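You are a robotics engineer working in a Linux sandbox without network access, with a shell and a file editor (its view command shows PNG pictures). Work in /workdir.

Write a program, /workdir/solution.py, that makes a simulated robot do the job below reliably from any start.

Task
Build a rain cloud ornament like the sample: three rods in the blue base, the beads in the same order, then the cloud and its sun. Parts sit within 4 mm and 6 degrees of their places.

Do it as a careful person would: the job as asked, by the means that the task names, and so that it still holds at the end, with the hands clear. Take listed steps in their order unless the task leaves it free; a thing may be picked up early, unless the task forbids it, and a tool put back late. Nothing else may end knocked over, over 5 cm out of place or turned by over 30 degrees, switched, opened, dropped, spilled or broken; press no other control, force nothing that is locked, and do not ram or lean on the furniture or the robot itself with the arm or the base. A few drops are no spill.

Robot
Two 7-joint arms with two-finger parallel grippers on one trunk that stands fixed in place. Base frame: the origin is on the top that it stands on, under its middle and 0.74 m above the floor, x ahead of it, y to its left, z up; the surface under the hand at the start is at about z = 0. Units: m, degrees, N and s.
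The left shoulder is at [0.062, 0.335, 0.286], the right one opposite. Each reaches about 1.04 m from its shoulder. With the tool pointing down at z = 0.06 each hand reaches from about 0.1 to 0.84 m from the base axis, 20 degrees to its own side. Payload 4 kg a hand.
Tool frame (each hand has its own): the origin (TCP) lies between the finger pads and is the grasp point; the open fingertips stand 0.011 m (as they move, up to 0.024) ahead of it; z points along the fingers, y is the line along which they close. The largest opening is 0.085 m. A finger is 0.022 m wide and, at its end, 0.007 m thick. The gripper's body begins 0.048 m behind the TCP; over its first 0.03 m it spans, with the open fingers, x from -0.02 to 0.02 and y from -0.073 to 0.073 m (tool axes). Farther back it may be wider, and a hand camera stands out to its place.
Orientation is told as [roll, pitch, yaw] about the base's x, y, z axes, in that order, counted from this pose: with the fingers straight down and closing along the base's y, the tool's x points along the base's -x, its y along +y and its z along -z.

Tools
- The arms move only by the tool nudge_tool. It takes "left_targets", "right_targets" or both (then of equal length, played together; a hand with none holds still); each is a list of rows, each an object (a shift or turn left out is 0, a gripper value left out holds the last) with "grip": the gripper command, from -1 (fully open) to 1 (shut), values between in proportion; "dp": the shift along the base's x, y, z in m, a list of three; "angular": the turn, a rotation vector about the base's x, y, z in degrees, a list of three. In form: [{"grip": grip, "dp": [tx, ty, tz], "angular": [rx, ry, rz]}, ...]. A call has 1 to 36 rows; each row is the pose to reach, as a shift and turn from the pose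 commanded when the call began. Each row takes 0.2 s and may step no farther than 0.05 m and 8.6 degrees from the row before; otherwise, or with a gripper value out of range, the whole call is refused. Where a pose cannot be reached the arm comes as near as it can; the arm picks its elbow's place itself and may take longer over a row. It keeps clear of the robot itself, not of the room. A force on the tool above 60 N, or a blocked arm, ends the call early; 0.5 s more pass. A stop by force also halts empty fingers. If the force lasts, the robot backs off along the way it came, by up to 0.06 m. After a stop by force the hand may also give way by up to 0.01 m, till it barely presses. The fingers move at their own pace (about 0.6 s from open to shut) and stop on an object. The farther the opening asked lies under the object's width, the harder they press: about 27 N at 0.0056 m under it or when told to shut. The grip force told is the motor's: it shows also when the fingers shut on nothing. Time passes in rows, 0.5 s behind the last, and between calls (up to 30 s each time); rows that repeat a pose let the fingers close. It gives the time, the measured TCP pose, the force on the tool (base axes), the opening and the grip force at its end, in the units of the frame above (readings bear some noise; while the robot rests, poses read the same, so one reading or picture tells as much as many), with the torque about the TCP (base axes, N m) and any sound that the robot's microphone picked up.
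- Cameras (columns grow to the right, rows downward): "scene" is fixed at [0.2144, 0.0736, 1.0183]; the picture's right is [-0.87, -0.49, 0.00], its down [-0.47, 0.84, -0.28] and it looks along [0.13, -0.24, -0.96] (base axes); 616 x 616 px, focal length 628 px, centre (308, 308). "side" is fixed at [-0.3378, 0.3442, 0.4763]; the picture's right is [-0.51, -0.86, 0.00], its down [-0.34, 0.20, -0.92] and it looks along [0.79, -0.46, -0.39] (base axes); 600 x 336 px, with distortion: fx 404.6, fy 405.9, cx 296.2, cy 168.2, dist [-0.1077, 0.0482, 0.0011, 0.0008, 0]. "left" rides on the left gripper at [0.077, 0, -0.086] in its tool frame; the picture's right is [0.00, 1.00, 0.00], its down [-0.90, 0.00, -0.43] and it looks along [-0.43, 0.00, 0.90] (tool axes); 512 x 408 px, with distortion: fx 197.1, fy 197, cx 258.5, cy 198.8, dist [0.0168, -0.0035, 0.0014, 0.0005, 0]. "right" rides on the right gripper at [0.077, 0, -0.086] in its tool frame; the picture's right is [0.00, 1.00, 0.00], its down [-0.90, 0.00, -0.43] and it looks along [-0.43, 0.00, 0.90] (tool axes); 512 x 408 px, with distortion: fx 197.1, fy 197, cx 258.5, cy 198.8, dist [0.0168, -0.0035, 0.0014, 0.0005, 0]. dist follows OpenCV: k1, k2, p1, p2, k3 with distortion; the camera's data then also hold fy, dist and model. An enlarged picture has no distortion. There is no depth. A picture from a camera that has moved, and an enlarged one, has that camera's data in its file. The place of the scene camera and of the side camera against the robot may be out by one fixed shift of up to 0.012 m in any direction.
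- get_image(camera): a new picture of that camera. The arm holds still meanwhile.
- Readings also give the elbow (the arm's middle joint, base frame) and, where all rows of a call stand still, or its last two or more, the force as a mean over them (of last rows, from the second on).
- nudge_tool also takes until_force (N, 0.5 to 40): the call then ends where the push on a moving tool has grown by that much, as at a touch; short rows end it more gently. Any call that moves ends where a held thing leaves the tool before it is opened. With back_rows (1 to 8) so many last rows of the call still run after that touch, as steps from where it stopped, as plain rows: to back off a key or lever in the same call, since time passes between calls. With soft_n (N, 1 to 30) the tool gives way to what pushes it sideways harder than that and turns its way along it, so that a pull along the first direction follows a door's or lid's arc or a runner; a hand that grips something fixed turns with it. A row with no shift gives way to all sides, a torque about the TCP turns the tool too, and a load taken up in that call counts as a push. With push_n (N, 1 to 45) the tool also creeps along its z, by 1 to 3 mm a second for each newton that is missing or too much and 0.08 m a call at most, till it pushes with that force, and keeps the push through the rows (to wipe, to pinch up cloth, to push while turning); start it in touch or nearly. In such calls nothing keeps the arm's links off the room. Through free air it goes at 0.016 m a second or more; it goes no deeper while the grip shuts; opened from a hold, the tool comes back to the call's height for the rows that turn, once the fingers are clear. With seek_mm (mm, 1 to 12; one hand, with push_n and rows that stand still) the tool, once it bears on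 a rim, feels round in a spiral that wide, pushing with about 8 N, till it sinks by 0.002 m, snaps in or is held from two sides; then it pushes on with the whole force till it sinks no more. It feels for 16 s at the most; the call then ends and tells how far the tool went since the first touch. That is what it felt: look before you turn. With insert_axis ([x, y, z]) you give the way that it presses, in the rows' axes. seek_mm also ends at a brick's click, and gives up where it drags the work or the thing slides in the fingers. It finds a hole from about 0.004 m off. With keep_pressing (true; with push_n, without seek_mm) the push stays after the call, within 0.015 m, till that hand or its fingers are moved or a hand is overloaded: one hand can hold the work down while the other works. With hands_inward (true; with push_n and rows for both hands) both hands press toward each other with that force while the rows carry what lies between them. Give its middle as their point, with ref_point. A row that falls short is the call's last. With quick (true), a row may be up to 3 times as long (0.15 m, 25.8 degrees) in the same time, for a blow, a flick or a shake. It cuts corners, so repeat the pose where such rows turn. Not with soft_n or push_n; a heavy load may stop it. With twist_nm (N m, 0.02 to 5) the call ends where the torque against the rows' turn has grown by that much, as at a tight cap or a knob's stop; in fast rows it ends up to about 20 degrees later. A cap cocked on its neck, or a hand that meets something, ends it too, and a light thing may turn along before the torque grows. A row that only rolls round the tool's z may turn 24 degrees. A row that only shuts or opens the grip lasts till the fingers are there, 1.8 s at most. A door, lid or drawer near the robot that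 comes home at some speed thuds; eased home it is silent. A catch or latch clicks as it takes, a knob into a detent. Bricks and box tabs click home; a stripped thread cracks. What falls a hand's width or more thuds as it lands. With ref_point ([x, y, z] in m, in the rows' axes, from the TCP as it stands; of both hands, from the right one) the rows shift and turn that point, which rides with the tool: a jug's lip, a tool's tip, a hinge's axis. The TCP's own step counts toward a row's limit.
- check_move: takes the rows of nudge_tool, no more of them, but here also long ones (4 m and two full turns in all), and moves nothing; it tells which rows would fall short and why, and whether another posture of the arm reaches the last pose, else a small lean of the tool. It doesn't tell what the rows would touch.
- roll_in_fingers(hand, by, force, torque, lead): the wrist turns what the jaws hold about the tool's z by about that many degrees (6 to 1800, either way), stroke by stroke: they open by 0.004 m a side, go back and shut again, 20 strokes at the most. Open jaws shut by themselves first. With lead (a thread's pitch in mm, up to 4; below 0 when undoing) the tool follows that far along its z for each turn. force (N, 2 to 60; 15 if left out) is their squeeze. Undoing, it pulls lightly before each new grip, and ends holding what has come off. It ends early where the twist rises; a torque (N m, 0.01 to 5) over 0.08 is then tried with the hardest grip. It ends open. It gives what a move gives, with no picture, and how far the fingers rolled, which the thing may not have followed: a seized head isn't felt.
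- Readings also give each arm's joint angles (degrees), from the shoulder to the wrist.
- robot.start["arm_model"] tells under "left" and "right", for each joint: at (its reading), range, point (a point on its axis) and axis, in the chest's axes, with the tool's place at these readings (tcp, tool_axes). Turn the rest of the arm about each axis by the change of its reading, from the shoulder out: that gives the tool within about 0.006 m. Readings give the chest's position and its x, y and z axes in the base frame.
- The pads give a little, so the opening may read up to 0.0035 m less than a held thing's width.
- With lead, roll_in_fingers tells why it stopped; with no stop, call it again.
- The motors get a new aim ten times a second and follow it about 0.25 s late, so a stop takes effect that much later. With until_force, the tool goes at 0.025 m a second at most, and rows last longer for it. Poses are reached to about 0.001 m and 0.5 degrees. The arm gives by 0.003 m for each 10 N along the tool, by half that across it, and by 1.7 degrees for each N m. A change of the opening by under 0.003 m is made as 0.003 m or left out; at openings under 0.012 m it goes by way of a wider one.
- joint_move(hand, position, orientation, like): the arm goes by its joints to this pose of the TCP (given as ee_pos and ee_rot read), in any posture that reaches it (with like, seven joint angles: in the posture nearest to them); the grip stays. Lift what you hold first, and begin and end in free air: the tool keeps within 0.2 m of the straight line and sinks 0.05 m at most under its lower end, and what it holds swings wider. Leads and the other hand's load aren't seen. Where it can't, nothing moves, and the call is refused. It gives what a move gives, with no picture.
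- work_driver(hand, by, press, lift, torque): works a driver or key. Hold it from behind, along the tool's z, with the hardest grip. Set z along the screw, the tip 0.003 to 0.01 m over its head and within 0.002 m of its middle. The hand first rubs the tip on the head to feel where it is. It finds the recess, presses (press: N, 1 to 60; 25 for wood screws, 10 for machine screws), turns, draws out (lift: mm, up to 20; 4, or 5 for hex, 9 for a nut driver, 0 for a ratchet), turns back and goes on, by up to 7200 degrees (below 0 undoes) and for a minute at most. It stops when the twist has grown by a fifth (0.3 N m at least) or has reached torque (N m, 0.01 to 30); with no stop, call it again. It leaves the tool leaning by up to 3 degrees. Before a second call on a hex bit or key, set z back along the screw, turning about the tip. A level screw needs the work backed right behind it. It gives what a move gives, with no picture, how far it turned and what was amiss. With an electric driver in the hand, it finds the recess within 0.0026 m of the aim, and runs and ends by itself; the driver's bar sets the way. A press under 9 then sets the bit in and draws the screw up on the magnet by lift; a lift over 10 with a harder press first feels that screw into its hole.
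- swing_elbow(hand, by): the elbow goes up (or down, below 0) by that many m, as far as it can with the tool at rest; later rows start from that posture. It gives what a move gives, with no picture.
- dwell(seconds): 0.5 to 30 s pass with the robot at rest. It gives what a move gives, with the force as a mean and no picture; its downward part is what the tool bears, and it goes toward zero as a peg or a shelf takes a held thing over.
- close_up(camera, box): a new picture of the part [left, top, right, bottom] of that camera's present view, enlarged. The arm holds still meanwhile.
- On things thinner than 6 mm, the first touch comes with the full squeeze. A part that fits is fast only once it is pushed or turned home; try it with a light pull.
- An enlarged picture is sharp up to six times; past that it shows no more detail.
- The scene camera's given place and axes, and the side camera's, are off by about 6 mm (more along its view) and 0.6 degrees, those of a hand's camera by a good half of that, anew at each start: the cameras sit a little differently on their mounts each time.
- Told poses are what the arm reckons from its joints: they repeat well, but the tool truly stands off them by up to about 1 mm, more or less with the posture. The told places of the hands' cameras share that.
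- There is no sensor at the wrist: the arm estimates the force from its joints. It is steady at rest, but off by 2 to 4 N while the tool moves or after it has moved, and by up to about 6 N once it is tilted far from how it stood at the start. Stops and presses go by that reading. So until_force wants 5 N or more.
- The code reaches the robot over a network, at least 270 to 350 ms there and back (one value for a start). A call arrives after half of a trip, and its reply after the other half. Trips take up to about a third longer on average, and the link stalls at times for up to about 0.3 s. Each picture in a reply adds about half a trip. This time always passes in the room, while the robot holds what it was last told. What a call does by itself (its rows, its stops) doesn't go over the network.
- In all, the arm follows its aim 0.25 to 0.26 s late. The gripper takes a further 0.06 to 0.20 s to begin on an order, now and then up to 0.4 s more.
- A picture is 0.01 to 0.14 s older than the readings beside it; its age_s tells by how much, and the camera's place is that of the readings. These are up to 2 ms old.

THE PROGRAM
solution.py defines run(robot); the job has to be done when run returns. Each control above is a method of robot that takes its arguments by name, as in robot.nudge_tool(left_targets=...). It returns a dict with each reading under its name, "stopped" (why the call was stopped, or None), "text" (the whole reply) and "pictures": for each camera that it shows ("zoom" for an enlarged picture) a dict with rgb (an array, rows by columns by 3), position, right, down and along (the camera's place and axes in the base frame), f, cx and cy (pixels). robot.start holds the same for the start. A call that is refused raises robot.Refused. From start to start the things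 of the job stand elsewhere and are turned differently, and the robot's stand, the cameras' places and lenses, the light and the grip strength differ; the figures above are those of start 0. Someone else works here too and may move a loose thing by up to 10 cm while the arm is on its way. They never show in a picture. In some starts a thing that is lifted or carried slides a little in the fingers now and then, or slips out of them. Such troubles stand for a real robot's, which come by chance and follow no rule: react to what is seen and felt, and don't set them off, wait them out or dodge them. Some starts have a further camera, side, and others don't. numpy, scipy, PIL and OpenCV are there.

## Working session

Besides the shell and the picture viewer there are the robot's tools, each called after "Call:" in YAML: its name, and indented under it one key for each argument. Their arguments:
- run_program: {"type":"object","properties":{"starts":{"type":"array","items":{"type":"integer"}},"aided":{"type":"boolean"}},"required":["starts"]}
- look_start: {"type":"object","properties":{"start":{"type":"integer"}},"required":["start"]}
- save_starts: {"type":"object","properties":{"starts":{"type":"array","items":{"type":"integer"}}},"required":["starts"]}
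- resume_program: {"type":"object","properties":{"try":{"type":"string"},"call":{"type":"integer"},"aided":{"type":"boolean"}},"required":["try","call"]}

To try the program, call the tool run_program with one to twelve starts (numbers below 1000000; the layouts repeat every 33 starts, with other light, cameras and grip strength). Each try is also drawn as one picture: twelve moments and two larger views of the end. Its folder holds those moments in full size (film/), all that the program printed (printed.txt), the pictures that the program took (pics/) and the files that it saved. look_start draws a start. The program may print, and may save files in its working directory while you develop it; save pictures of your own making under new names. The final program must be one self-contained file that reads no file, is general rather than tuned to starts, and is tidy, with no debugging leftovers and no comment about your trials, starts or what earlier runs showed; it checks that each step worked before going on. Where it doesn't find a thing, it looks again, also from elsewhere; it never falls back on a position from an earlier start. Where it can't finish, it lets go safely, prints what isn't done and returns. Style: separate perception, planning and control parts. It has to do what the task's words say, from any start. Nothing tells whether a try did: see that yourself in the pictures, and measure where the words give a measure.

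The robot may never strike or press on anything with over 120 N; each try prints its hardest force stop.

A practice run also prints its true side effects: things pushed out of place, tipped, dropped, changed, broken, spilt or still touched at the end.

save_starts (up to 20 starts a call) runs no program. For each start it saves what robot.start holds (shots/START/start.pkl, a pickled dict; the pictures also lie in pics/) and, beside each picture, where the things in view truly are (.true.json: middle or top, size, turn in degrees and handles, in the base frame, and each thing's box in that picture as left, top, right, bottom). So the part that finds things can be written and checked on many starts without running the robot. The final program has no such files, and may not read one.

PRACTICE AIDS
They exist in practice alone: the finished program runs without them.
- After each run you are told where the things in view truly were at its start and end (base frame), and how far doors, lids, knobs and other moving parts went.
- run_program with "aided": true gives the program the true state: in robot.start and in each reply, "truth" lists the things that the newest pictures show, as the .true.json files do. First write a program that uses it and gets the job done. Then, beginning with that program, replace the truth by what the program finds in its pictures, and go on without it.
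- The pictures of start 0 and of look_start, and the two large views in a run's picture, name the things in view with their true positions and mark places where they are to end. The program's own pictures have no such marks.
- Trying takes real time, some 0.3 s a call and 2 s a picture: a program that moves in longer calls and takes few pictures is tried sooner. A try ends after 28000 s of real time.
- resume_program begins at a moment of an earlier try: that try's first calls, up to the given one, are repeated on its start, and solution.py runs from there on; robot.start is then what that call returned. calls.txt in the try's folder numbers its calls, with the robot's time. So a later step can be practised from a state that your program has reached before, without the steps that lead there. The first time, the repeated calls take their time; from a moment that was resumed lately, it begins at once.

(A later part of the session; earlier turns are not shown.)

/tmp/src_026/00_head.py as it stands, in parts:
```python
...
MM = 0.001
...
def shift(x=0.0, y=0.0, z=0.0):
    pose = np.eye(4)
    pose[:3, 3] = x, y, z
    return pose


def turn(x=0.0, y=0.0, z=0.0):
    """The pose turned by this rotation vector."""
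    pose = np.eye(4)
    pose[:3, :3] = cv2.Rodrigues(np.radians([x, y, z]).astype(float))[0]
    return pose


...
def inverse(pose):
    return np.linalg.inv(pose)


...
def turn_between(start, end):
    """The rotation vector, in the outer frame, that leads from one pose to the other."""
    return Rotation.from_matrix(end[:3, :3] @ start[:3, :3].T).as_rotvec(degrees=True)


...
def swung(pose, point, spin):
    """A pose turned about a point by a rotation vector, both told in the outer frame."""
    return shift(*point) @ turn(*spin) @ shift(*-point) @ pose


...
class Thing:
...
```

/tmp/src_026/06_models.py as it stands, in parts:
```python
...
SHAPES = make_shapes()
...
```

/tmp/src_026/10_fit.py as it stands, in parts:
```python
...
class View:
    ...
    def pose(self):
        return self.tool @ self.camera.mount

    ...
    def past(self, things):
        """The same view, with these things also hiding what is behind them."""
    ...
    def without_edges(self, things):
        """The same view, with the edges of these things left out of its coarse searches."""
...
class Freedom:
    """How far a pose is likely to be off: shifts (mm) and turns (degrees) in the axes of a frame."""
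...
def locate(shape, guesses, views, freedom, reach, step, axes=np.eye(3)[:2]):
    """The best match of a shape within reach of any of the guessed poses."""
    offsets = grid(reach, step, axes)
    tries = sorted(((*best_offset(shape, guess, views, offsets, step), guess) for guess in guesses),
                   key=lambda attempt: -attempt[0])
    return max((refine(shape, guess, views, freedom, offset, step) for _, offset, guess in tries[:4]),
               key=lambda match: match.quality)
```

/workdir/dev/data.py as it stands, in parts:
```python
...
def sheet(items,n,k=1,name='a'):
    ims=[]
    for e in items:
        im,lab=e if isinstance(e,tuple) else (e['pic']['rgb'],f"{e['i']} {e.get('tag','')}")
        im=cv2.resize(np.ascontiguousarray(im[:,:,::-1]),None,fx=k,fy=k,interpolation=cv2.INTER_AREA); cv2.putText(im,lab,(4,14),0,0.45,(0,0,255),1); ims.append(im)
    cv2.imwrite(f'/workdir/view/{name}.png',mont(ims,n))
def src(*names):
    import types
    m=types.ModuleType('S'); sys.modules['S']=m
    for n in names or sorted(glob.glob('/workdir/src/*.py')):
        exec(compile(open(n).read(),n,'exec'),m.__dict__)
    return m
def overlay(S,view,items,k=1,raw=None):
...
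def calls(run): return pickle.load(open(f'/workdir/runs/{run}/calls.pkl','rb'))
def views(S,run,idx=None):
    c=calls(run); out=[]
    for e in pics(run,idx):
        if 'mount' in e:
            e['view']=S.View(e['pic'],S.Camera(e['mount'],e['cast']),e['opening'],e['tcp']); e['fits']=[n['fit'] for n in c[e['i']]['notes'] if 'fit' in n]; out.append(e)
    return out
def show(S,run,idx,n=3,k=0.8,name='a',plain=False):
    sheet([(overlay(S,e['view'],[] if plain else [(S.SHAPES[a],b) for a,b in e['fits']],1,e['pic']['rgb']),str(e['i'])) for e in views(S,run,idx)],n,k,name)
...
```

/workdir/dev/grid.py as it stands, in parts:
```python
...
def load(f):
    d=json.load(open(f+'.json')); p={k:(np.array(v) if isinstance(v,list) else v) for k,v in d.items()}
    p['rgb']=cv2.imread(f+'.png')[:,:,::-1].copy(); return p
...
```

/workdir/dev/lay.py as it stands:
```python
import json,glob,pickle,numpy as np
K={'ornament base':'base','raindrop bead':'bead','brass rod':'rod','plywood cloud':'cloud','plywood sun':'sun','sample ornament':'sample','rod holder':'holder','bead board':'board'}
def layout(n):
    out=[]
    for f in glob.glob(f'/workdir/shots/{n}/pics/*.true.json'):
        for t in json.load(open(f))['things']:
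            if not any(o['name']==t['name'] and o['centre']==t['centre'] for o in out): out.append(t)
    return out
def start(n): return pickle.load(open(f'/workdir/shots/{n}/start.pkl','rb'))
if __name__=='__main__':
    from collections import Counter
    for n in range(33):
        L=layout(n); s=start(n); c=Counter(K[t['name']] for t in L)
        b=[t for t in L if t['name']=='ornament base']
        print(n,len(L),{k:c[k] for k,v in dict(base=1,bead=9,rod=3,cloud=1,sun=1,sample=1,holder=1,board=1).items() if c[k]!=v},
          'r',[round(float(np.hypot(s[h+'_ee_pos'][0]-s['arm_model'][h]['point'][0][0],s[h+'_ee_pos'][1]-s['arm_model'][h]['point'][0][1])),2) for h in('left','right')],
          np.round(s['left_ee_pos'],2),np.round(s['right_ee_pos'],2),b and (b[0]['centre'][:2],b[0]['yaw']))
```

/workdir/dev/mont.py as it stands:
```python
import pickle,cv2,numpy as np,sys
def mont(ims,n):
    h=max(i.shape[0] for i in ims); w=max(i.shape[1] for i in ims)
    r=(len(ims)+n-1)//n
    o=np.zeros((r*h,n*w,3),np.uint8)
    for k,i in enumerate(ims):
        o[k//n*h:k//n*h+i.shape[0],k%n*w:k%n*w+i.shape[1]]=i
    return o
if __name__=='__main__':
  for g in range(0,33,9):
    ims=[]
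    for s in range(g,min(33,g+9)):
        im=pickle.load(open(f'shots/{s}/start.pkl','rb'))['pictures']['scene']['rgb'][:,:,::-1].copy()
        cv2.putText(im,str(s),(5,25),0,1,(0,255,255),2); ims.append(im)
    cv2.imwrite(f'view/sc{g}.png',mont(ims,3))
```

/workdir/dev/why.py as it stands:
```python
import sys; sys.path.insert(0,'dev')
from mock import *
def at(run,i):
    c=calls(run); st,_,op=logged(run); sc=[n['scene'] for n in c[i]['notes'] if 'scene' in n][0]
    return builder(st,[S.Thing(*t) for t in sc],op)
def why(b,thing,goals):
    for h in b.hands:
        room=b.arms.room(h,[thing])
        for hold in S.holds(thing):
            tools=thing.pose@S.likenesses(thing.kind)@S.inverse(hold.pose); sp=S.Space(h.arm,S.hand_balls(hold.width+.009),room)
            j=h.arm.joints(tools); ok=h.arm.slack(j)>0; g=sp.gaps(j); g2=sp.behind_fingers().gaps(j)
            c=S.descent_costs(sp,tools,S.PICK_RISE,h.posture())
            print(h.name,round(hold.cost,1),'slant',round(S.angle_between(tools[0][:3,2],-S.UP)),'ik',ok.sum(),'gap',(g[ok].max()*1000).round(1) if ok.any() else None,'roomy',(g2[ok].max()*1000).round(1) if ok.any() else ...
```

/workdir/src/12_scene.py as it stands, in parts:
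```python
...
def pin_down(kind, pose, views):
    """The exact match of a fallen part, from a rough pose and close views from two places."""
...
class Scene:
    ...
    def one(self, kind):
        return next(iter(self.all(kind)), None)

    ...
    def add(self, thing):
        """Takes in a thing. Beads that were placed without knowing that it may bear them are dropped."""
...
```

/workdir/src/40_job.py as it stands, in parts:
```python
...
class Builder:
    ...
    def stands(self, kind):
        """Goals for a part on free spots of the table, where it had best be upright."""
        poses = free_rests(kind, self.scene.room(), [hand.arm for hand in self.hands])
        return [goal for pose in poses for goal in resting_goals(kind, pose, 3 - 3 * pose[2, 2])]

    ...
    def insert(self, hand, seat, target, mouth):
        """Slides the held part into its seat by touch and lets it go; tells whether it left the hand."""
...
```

```bash
cd /workdir && cat > /tmp/t1.py <<'E'
import sys,time; sys.path.insert(0,'dev')
from data import *
S=src(); MM=S.MM
def wide(load,views):
    tool=views[-1].tool
    pivot=tool@S.shift(z=0.012)
    guesses=[pivot@S.turn(y=a)@S.inverse(pivot)@tool@load.pose for a in range(-60,61,2)]
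    m=S.locate(S.SHAPES[load.kind],guesses,views,S.Freedom((10,1,10),(3,3,3),pivot),12*MM,1*MM,pivot[:3,[0,2]].T)
    m.pose=S.inverse(tool)@m.pose
    return m
import glob,os
items=[]
for d in sorted(glob.glob('runs/0[23]*')):
    run=os.path.basename(d)
    if run<'023' or not os.path.exists(d+'/calls.pkl'): continue
    c=calls(run)
    idx=[i for i,x in enumerate(c) if i and any('prior' in n and n['fit'][0] in('cloud','sun') for n in x['notes'])]
    txt=open(d+'/notes.txt').read().split('\n')
    for i in idx:
        line=[l for l in txt if l.startswith(f'[{i} ') and ' held ' in l or l.startswith(f'[{i}]') and ' held ' in l]
        n=[n for n in c[i]['notes'] if 'prior' in n][0]
        q=float(line[0].split(' held ')[1].split()[1]); w=float(line[0].split()[-1])
        if q<0.65 or w>0.02:
            e=views(S,run,[i])
            if not e: print('no view',run,i); continue
            v=e[0]['view']; t=time.time(); m=wide(S.Thing(n['fit'][0],n['prior']),[v])
            print(run,i,line[0].split(' held ')[1],'->',round(m.quality,2),m.count,(m.pose-n['prior'])[:3,3]*1000,S.turn_between(n['prior'],m.pose),round(time.time()-t,1))
            items.append((overlay(S,v,[(S.SHAPES[n['fit'][0]],v.tool@m.pose)],1,e[0]['pic']['rgb']),f'{run} {i}'))
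sheet(items[:12],3,0.9)
E
python /tmp/t1.py
```

```text
023_start106 350 sun 0.63 169 [-0.4 -0.1  2.9] [ 0.4  2.1 -0.6] w 0.006 -> 0.57 127 [-0.42  0.06  0.07] [ 0.   -0.24 -1.31] 0.5
023_start109 374 sun 0.62 124 [ 1.6 -0.1  0.2] [0.1 0.5 0. ] w 0.0059 -> 0.62 123 [ 1.43 -0.06  0.28] [ 0.09  0.45 -0.08] 0.5
024_start111 434 sun 0.46 136 [ 0.2 -0.1  0.5] [ 0.3  0.1 -0.5] w 0.0061 -> 0.49 161 [  4.84   0.16 -34.52] [-0.24 60.15 -0.88] 0.5
025_start122 351 sun 0.64 107 [-0.7  0.   0.9] [ 0.3 -0.3 -0.7] w 0.006 -> 0.61 92 [-34.26   0.61 -18.72] [ -0.11 -60.13  -0.96] 0.5
025_start123 372 sun 0.6 116 [-0.3 -0.   0.5] [-0.1 -0.2  0.2] w 0.0061 -> 0.57 100 [-33.85  -0.09 -19.13] [  0.45 -60.1   -0.36] 0.5
025_start125 378 sun 0.55 117 [-0.4  0.1  0.7] [-0.3 -0.1  0.3] w 0.0061 -> 0.58 128 [-33.95  -0.03 -18.87] [ -0.38 -60.     0.47] 0.5
025_start126 356 sun 0.64 117 [-0.   0.   0.4] [ 0.2 -0.1 -0.4] w 0.006 -> 0.62 100 [-19.32   0.3   -4.8 ] [  0.02 -29.93  -0.62] 0.5
025_start128 409 cloud 0.79 131 [ 1.  -0.3  3. ] [0.2 2.9 0.4] w 0.0359 -> 0.79 131 [ 0.98 -0.3   3.04] [0.23 2.88 0.46] 0.5
025_start130 362 sun 0.64 114 [-0.2 -0.   0. ] [0.  0.2 0.1] w 0.006 -> 0.64 114 [-0.16 -0.06  0.02] [0.02 0.17 0.08] 0.5
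026_start138 512 sun 0.6 108 [-0.2  0.   0.4] [ 0.3 -0.  -0.6] w 0.006 -> 0.62 107 [-0.13  0.07  0.3 ] [ 0.37 -0.02 -1.19] 0.5
027_start110 185 cloud 0.8 132 [-0.2 -0.5 -0.1] [-0.1  0.2 -0.5] w 0.0573 -> 0.8 132 [-0.23 -0.45 -0.19] [-0.31  0.16 -0.51] 0.5
027_start127 175 cloud 0.82 154 [-0.8 -0.2 -0.2] [ 0.1 -0.3  0.1] w 0.0574 -> 0.82 154 [-0.84 -0.18 -0.06] [ 0.28 -0.31  0.08] 0.5
028_start138 381 sun 0.6 108 [-0.2  0.   0.5] [ 0.2  0.1 -0.6] w 0.006 -> 0.59 92 [-33.79  -0.7  -18.95] [  0.3  -59.72   0.78] 0.5
030_start146 37 cloud 0.85 148 [-0.9  0.4  0.2] [ 0.   2.3 -0.4] w 0.0571 -> 0.86 148 [-0.89  0.35  0.25] [ 0.02  2.3  -0.46] 0.5
030_start146 111 sun 0.64 116 [-0.1 -0.   2.4] [ 0.1 -0.1 -0.3] w 0.0059 -> 0.64 100 [-19.5    0.22  -2.77] [ -0.   -29.92  -0.52] 0.5
031_start201 352 sun 0.61 110 [-0.8 -0.1  0.6] [ 0.3 -0.1 -0.4] w 0.0059 -> 0.61 112 [-0.81 -0.04  0.57] [ 0.45 -0.09 -0.84] 0.5
031_start204 397 sun 0.57 119 [-0.7  0.   1.4] [ 0.  -0.1 -0.1] w 0.0061 -> 0.56 101 [-34.3    0.35 -18.06] [ -0.15 -59.94  -0.4 ] 0.5
031_start210 377 sun 0.64 140 [ 0.7 -0.   3. ] [ 0.1 -0.2 -0.7] w 0.006 -> 0.64 126 [-18.09   0.02   9.72] [  0.06 -30.11  -1.  ] 0.5
032_start210 374 sun 0.64 136 [-0.4 -0.   0.8] [ 0.1 -0.3 -0.7] w 0.006 -> 0.54 154 [ 12.48  -0.01 -25.72] [ 0.96 40.17  0.36] 0.5
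032_start211 414 sun 0.64 113 [-0.6  0.1  0.7] [ 0.1 -0.  -0.5] w 0.006 -> 0.67 91 [-34.26   0.99 -18.79] [ -0.78 -59.9   -0.72] 0.5
032_start213 394 sun 0.56 112 [-0.  0.  0.] [-0.1 -0.   0. ] w 0.006 -> 0.56 96 [-33.74  -1.   -19.38] [  1.56 -59.9   -0.23] 0.5
032_start214 361 sun 0.61 102 [ 0.8 -0.2 -0.6] [-0.1  0.2  0.5] w 0.0061 -> 0.7 91 [-15.62  -0.59 -12.2 ] [  0.07 -29.7    0.77] 0.5
033_start224 407 sun 0.59 113 [ 0.  -0.   0.1] [ 0.1 -0.1 -0.2] w 0.006 -> 0.58 97 [-33.63   0.14 -19.31] [  0.05 -59.92  -0.32] 0.5
033_start229 368 cloud 0.25 116 [0.4 0.2 7. ] [-0.1  4.1  0. ] w 0.034 -> 0.58 96 [ 7.82 -1.12 15.86] [-0.04 13.9   1.46] 0.4
```

View /workdir/view/a.png

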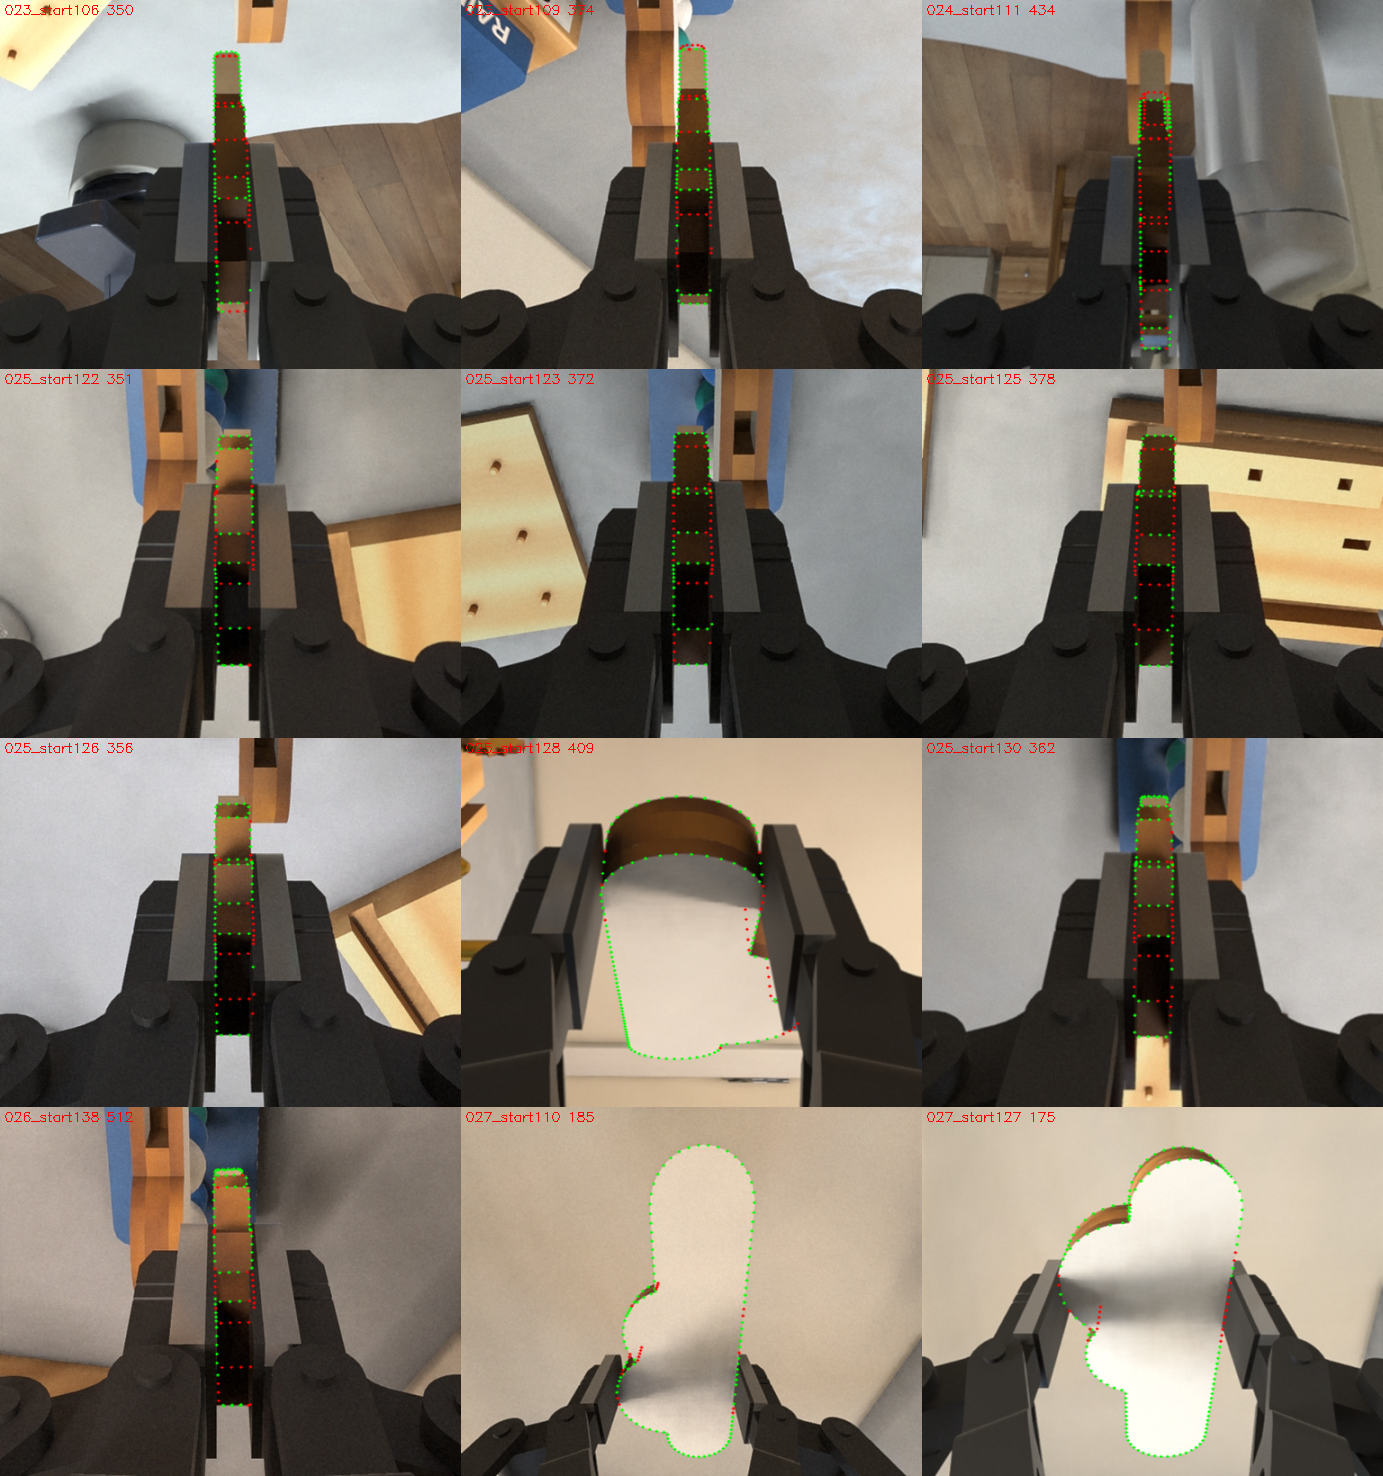

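```bash
cd /workdir && cat dev/mock.py; python -c "
import sys; sys.path.insert(0,'dev')
from data import *
S=src()
show(S,'033_start226',[378,382,402,403],2,1.0)
"; cat > /tmp/t2.py <<'E'
import sys; sys.path.insert(0,'dev')
from why import *
b=at('033_start226',403)
c=calls('033_start226'); f=[n['fit'] for n in c[403]['notes'] if 'fit' in n][0]
t=S.Thing(*f); b.scene.add(t); print(t.pose, b.scene.one('base').pose, [h.arm.shoulder for h in b.hands])
why(b,t,b.stands('sun'))
E
python /tmp/t2.py | awk '$7!="None" || NR<10' | head -70
```

```text
import sys,os,time; sys.path.insert(0,'/workdir/dev')
from data import *
import lay
from scipy.spatial.transform import Rotation
S=src(); LOG=[]; S.note=lambda *a,**k:LOG.append(' '.join(map(str,a)))
class Mock:
    class Refused(Exception): pass
    def __init__(s,start):
        s.start=dict(start); s.start.setdefault('stopped',None); s.st={k:v for k,v in s.start.items() if k!='pictures'}; s.width=0; s.deg=0
    def joint_move(s,hand,position,orientation,like):
        s.deg+=np.abs(np.subtract(like,s.st[hand+'_joint angles'])).max()
        s.st.update({hand+'_ee_pos':position,hand+'_ee_rot':orientation,hand+'_joint angles':like}); return dict(s.st)
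    def nudge_tool(s,**a):
        for h in s.hands:
            r=a.get(h.name+'_targets')
            if r:
                p=S.shift(*(h.aim[:3,3]+r[-1]['dp']))@S.turn(*r[-1]['angular'])@S.shift(*-h.aim[:3,3])@h.aim
                s.st[h.name+'_ee_pos']=p[:3,3]; s.st[h.name+'_ee_rot']=Rotation.from_matrix((p@S.TOOL_DOWN)[:3,:3]).as_euler('xyz',degrees=True)
                j=h.arm.joints(p)[0]; j[6]+=360*round((h.joints[4]+h.joints[6]-j[4]-j[6])/360); s.st[h.name+'_joint angles']=j
                if 'grip' in r[0]: s.st[h.name+'_grip_width']=(1-r[0]['grip'])/2*.085 if r[0]['grip']<1 else s.width
        return dict(s.st)
    def get_image(s,camera): return {'pictures':{camera:dict(rgb=np.zeros((408,512,3)),f=197,cx=256,cy=204)}}
def logged(run):
    c=calls(run); ns=[n for x in c for n in x['notes'] if 'things' in n]; n=next((n for n in ns if len(n['things'])==18),ns[-1])
    first=[m for m in ns if not any(t[3] is not None for t in m['things'])][-1]
    return c[0]['reply'],[S.Thing(*t) for t in n['things']],first['open']
def builder(start,things,open_points):
    r=Mock(start); b=S.Builder(r); r.hands=b.hands; L=b.lookout
    b.scene.things=list(things); b.scene.open_points=open_points
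    for h in b.hands: h.view_of=lambda *a:None; b.arms.draw_in(h)
    L.first_survey=lambda:None; L.search=lambda *a:None
    L.read_sample=lambda:([['blue','white','teal'],['teal','blue','white'],['white','teal','blue']],-1)
    L.orient_base=L.measure=L.check_around=lambda *a:None; L.measure_load=lambda *a:True
    L.measure_mouth=lambda *a:np.eye(4); L.shows_seated=lambda *a:True; L.inspect=lambda s:s if len(s)>1 else []
    take=b.take
    def t(hand,plan,goals):
        choose=b.choose
        def ch(*a,**k):
            c=choose(*a,**k)
            if c: r.width=c[1].hold.width-0.001
            return c
        b.choose=ch
        try: return take(hand,plan,goals)
        finally: b.choose=choose
    b.take=t
    def ins(hand,seat,target,mouth): hand.move(target@S.inverse(hand.load.pose)); b.let_go(hand,max(seat.entry+.014-(target-b.scene.one('base').pose@seat.pose)[2,3],.055)); return True
    b.insert=ins
    return b
def plot(scene,name='a',extra=()):
    im=np.full((700,900,3),255,np.uint8); P=lambda p:np.int32(np.c_[450-np.array(p)[:,1]*600,520-np.array(p)[:,0]*600])
    cv2.polylines(im,[P(scene.open_points)],True,(0,160,0))
    for pose,half,rd in scene.fixed+S.thing_solids(scene.things)+list(extra):
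        c=S.place(pose,np.array(list(__import__('itertools').product(*[(-h,h) for h in half]))))[:,:2]
        cv2.polylines(im,[cv2.convexHull(P((c[:,None]+S.circle(0,0,rd,12)).reshape(-1,2)))],True,(0,0,0))
    return im
if __name__=='__main__':
    for d in sorted(sum((glob.glob(f'/workdir/runs/{a}') for a in sys.argv[1:]),[])):
        LOG.clear(); t0=time.time(); b=builder(*logged(os.path.basename(d))); left=b.build()
        print(os.path.basename(d),round(time.time()-t0),left[:1],'picks',sum(l.startswith('grip') for l in LOG),'maxcost',max(float(l.split(' slant')[0].split()[-1]) for l in LOG if l.startswith('PLAN')),sorted({l[:60] for l in LOG if l.startswith(('SETBACK','NO WAY'))})[:3],flush=True)
[[ 0.06 -0.   -1.    0.3 ]
 [-1.   -0.   -0.06 -0.29]
 [-0.    1.   -0.    0.  ]
 [ 0.    0.    0.    1.  ]] [[-0.    1.    0.    0.29]
 [-1.   -0.   -0.   -0.19]
 [-0.   -0.    1.    0.  ]
 [ 0.    0.    0.    1.  ]] [array([0.06, 0.33, 0.29]), array([ 0.06, -0.33,  0.29])]
left 0.5 slant 0 ik 1 gap -7.4 roomy -7.4 pick inf put 4.2
left 0.5 slant 0 ik 1 gap -7.7 roomy -7.7 pick inf put 4.3
left 1.2 slant 15 ik 1 gap -3.7 roomy -0.7 pick inf put 4.1
left 1.2 slant 15 ik 1 gap -7.5 roomy 7.8 pick inf put 4.1
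left 1.5 slant 180 ik 1 gap -7.7 roomy -7.7 pick inf put 4.2
left 1.5 slant 20 ik 1 gap -26.0 roomy -26.0 pick inf put 4.9
left 1.5 slant 180 ik 1 gap -3.7 roomy -3.2 pick inf put 4.3
left 1.5 slant 20 ik 1 gap -18.0 roomy -18.0 pick inf put 4.9
left 1.5 slant 0 ik 1 gap -21.0 roomy -21.0 pick inf put 4.2
left 1.5 slant 0 ik 1 gap -12.1 roomy -12.1 pick inf put 4.3
left 2.0 slant 30 ik 1 gap -79.7 roomy -79.7 pick inf put 2.0
left 2.0 slant 30 ik 1 gap -47.1 roomy -47.1 pick inf put 2.9
left 2.2 slant 165 ik 1 gap -7.5 roomy 7.7 pick inf put 4.8
left 2.2 slant 165 ik 1 gap -6.9 roomy -6.9 pick inf put 4.8
left 2.2 slant 15 ik 1 gap 0.7 roomy 0.7 pick inf put 4.1
left 2.2 slant 15 ik 1 gap -18.1 roomy -18.1 pick inf put 4.1
left 2.5 slant 160 ik 1 gap -18.0 roomy -18.0 pick inf put 4.1
left 2.5 slant 160 ik 1 gap -26.0 roomy -26.0 pick inf put 4.1
left 2.5 slant 180 ik 1 gap -12.1 roomy -12.1 pick inf put 4.2
left 2.5 slant 20 ik 1 gap -40.0 roomy -40.0 pick inf put 4.9
left 2.5 slant 180 ik 1 gap -12.0 roomy -12.0 pick inf put 4.3
left 2.5 slant 20 ik 0 gap None roomy None pick inf put 4.9
left 3.0 slant 150 ik 1 gap -47.1 roomy -47.1 pick inf put 3.8
left 3.0 slant 150 ik 1 gap -79.7 roomy -79.7 pick inf put 3.9
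left 3.0 slant 30 ik 0 gap None roomy None pick inf put 3.2
left 3.0 slant 30 ik 1 gap -7.7 roomy -5.2 pick inf put 3.6
left 3.0 slant 0 ik 1 gap -21.7 roomy -21.7 pick inf put 4.4
left 3.2 slant 165 ik 1 gap -18.1 roomy -18.1 pick inf put 4.8
left 3.2 slant 165 ik 1 gap -21.0 roomy -21.0 pick inf put 4.8
left 3.5 slant 160 ik 0 gap None roomy None pick inf put 4.1
left 3.5 slant 160 ik 1 gap -40.0 roomy -40.0 pick inf put 4.1
left 3.8 slant 15 ik 1 gap -12.7 roomy -12.7 pick inf put 4.9
left 3.8 slant 90 ik 1 gap -62.2 roomy -62.2 pick inf put 1.5
left 3.8 slant 90 ik 1 gap -62.2 roomy -62.2 pick inf put 1.0
left 4.0 slant 150 ik 1 gap -7.7 roomy -5.2 pick inf put 3.1
left 4.0 slant 150 ik 0 gap None roomy None pick inf put 3.2
left 4.0 slant 180 ik 1 gap -21.7 roomy -21.7 pick inf put 4.3
left 4.5 slant 30 ik 1 gap -4.0 roomy 3.2 pick inf put 4.9
left 4.8 slant 165 ik 1 gap -12.7 roomy -12.7 pick inf put 4.2
left 5.0 slant 90 ik 1 gap -62.2 roomy -62.2 pick inf put 2.7
left 5.0 slant 90 ik 1 gap -62.2 roomy -62.2 pick inf put 3.4
left 5.5 slant 150 ik 1 gap -4.0 roomy 3.2 pick inf put 4.3
left 6.2 slant 90 ik 0 gap None roomy None pick inf put 5.3
left 6.2 slant 90 ik 0 gap None roomy None pick inf put inf
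left 7.5 slant 90 ik 0 gap None roomy None pick inf put inf
left 7.5 slant 90 ik 0 gap None roomy None pick inf put inf
right 0.5 slant 0 ik 0 gap None roomy None pick inf put 4.3
right 0.5 slant 0 ik 0 gap None roomy None pick inf put 4.3
right 1.2 slant 15 ik 0 gap None roomy None pick inf put 4.2
right 1.2 slant 15 ik 0 gap None roomy None pick inf put 4.1
right 1.5 slant 180 ik 0 gap None roomy None pick inf put 4.3
right 1.5 slant 20 ik 0 gap None roomy None pick inf put 4.8
right 1.5 slant 180 ik 0 gap None roomy None pick inf put 4.3
right 1.5 slant 20 ik 0 gap None roomy None pick inf put 4.8
right 1.5 slant 0 ik 0 gap None roomy None pick inf put 4.3
right 1.5 slant 0 ik 0 gap None roomy None pick inf put 4.3
right 2.0 slant 30 ik 0 gap None roomy None pick inf put 2.2
right 2.0 slant 30 ik 0 gap None roomy None pick inf put 3.9
right 2.2 slant 165 ik 0 gap None roomy None pick inf put 4.8
right 2.2 slant 165 ik 0 gap None roomy None pick inf put 4.8
right 2.2 slant 15 ik 0 gap None roomy None pick inf put 4.2
right 2.2 slant 15 ik 0 gap None roomy None pick inf put 4.1
right 2.5 slant 160 ik 1 gap -18.0 roomy -18.0 pick inf put 4.2
```

View /workdir/view/a.png

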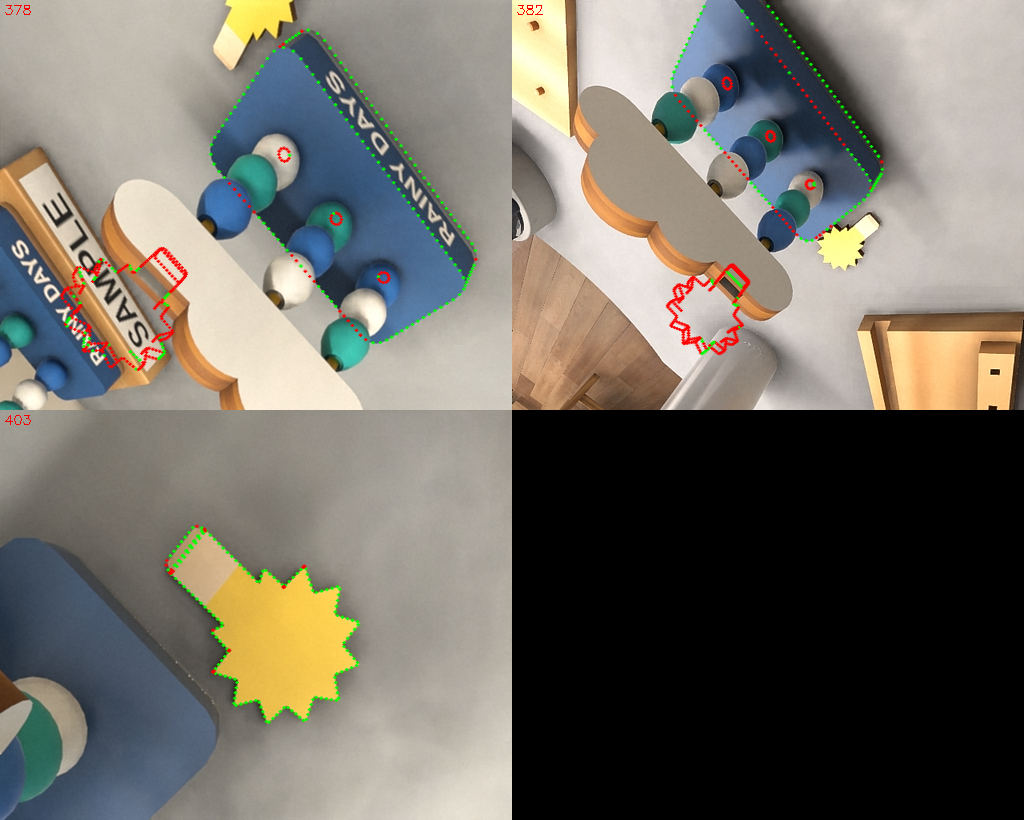

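```bash
cd /workdir && cat dev/ed.py; cat > /tmp/t3.py <<'E'
import sys,time,os; sys.path.insert(0,'dev')
from data import *
S=src(); MM=S.MM
from S import *
def pin2(kind, pose, views):
    def turned(axis, angles):
        return [swung(pose, Thing(kind, pose).middle, angle * axis) for angle in angles]
    return max((S.pin_down(kind,p,views) for p in turned(pose[:3,0],(0,-25,25,-50,50))),key=lambda m:m.quality)
items=[]
for d in sorted(glob.glob('runs/0[23]*')):
    run=os.path.basename(d)
    if run<'023' or not os.path.exists(d+'/calls.pkl'): continue
    c=calls(run)
    for i,x in enumerate(c):
        for n in x['notes'] if i else ():
            if 'rough' in n and n['fit'][0]=='cloud':
                es=views(S,run,[i-2,i])
                if len(es)<2: continue
                known=[Thing(*t) for t in n['known']]
                vs=[e['view'].past(known).without_edges(known) for e in es]
                t=time.time(); a=S.pin_down('cloud',n['rough'],vs); t1=time.time(); m=pin2('cloud',n['rough'],vs)
                print(run,i,round(Thing('cloud',n['rough']).lean),*[(round(k.quality,2),k.count,(Thing('cloud',k.pose).middle*1000).round(),round(Thing('cloud',k.pose).lean)) for k in (a,m)],round(t1-t,1))
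                if run=='033_start229': items.append((overlay(S,vs[1],[(S.SHAPES['cloud'],m.pose)],1,es[1]['pic']['rgb']),f'{run} {i}'))
sheet(items[:6],3,0.8)
E
python /tmp/t3.py
```

```text
def rep(p,*pairs):
    p='/workdir/src/'+p; s=open(p).read()
    for a,b in zip(pairs[::2],pairs[1::2]):
        assert s.count(a)==1,(p,s.count(a),a[:80]); s=s.replace(a,b)
    open(p,'w').write(s)
def block(p,start,end,new):
    p='/workdir/src/'+p; s=open(p).read(); assert s.count(start)==1,(p,s.count(start),start)
    i=s.index(start); j=s.index(end,i+1) if end else len(s); open(p,'w').write(s[:i]+new+s[j:])
025_start128 379 89 (np.float64(0.93), 243, array([ 131., -228.,    7.]), 87) (np.float64(0.93), 243, array([ 131., -228.,    7.]), 87) 1.5
026_start146 357 87 (np.float64(0.91), 236, array([ 426., -116.,    7.]), 90) (np.float64(0.95), 227, array([ 426., -116.,    8.]), 92) 1.6
026_start146 369 98 (np.float64(0.84), 290, array([ 426., -116.,    7.]), 91) (np.float64(0.89), 219, array([ 426., -115.,    7.]), 99) 1.8
026_start146 381 99 (np.float64(0.88), 243, array([ 426., -116.,    7.]), 93) (np.float64(0.88), 243, array([ 426., -116.,    7.]), 93) 1.6
026_start146 393 99 (np.float64(0.89), 242, array([ 426., -116.,    7.]), 93) (np.float64(0.89), 242, array([ 426., -116.,    7.]), 93) 1.9
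026_start146 405 99 (np.float64(0.89), 242, array([ 426., -115.,    7.]), 92) (np.float64(0.89), 242, array([ 426., -115.,    7.]), 92) 1.2
026_start146 417 99 (np.float64(0.89), 244, array([ 426., -116.,    7.]), 93) (np.float64(0.89), 244, array([ 426., -116.,    7.]), 93) 1.7
026_start146 429 102 (np.float64(0.88), 254, array([ 426., -116.,    7.]), 93) (np.float64(0.88), 254, array([ 426., -116.,    7.]), 93) 1.5
026_start146 441 99 (np.float64(0.88), 240, array([ 426., -116.,    7.]), 91) (np.float64(0.89), 248, array([ 426., -116.,    7.]), 91) 1.6
026_start146 453 99 (np.float64(0.89), 244, array([ 426., -116.,    7.]), 93) (np.float64(0.89), 244, array([ 426., -116.,    7.]), 93) 1.6
027_start110 160 94 (np.float64(0.93), 250, array([402.,  25.,   7.]), 87) (np.float64(0.93), 250, array([402.,  25.,   7.]), 87) 1.5
027_start110 175 94 (np.float64(0.94), 233, array([488.,  55.,   8.]), 87) (np.float64(0.94), 233, array([488.,  55.,   8.]), 87) 1.5
027_start127 164 91 (np.float64(0.8), 251, array([472.,  35.,   7.]), 90) (np.float64(0.86), 232, array([472.,  34.,   8.]), 97) 1.2
030_start146 13 87 (np.float64(0.56), 101, array([ 431., -224.,   -7.]), 89) (np.float64(0.63), 142, array([ 430., -225.,    1.]), 107) 1.1
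030_start146 24 90 (np.float64(0.88), 240, array([ 426., -116.,    8.]), 93) (np.float64(0.88), 240, array([ 426., -116.,    8.]), 93) 1.7
033_start229 352 90 (np.float64(0.73), 250, array([ 263., -351.,    9.]), 94) (np.float64(0.73), 250, array([ 263., -351.,    9.]), 94) 1.5
033_start229 395 95 (np.float64(0.48), 260, array([ 540., -284.,   40.]), 94) (np.float64(0.48), 260, array([ 540., -284.,   40.]), 94) 1.7
033_start229 419 99 (np.float64(0.53), 229, array([310., -49.,   4.]), 94) (np.float64(0.87), 451, array([313., -47.,  17.]), 48) 1.5
033_start229 430 68 (np.float64(0.33), 408, array([303., -50.,  -9.]), 74) (np.float64(0.86), 452, array([313., -47.,  18.]), 47) 2.2
033_start229 440 5 (np.float64(0.74), 98, array([ 452., -347.,  -18.]), 4) (np.float64(0.75), 85, array([ 464., -359.,  -20.]), 6) 1.3
033_start229 456 12 (np.float64(0.13), 348, array([ 310., -696.,   26.]), 7) (np.float64(0.2), 373, array([ 296., -696.,   53.]), 20) 1.8
033_start229 475 104 (np.float64(0.55), 221, array([309., -49.,   3.]), 94) (np.float64(0.87), 449, array([313., -47.,  16.]), 48) 1.6
033_start229 486 69 (np.float64(0.33), 408, array([302., -51.,  -9.]), 74) (np.float64(0.88), 452, array([313., -47.,  17.]), 48) 2.2
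033_start229 500 90 (np.float64(0.55), 205, array([315., -45.,   6.]), 102) (np.float64(0.9), 449, array([313., -46.,  17.]), 48) 1.6
033_start229 511 75 (np.float64(0.37), 412, array([315., -45.,   7.]), 70) (np.float64(0.89), 447, array([312., -46.,  17.]), 48) 2.2
033_start229 523 102 (np.float64(0.53), 184, array([ 460., -267.,   10.]), 100) (np.float64(0.55), 161, array([ 468., -258.,    3.]), 103) 1.2
033_start229 535 76 (np.float64(0.48), 422, array([312., -48.,  10.]), 71) (np.float64(0.87), 450, array([312., -47.,  17.]), 48) 2.2
033_start229 551 105 (np.float64(0.57), 206, array([310., -48.,   7.]), 102) (np.float64(0.89), 444, array([313., -47.,  17.]), 48) 1.4
033_start229 564 80 (np.float64(0.34), 252, array([-91., 309.,  56.]), 81) (np.float64(0.37), 259, array([-76., 318.,  -8.]), 84) 1.6
033_start229 575 13 (np.float64(0.49), 159, array([ 551., -280.,  -31.]), 19) (np.float64(0.49), 159, array([ 551., -280.,  -31.]), 19) 1.5
033_start229 585 83 (np.float64(0.5), 224, array([315., -43.,   0.]), 95) (np.float64(0.86), 444, array([312., -47.,  16.]), 48) 1.7
033_start229 607 75 (np.float64(0.45), 330, array([312., -50.,   9.]), 71) (np.float64(0.88), 447, array([313., -47.,  17.]), 48) 1.3
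033_start229 631 88 (np.float64(0.59), 212, array([313., -47.,  12.]), 95) (np.float64(0.78), 431, array([312., -47.,  18.]), 47) 0.8
033_start229 642 103 (np.float64(0.41), 261, array([310., -48.,   2.]), 96) (np.float64(0.41), 261, array([310., -48.,   2.]), 96) 1.2
```

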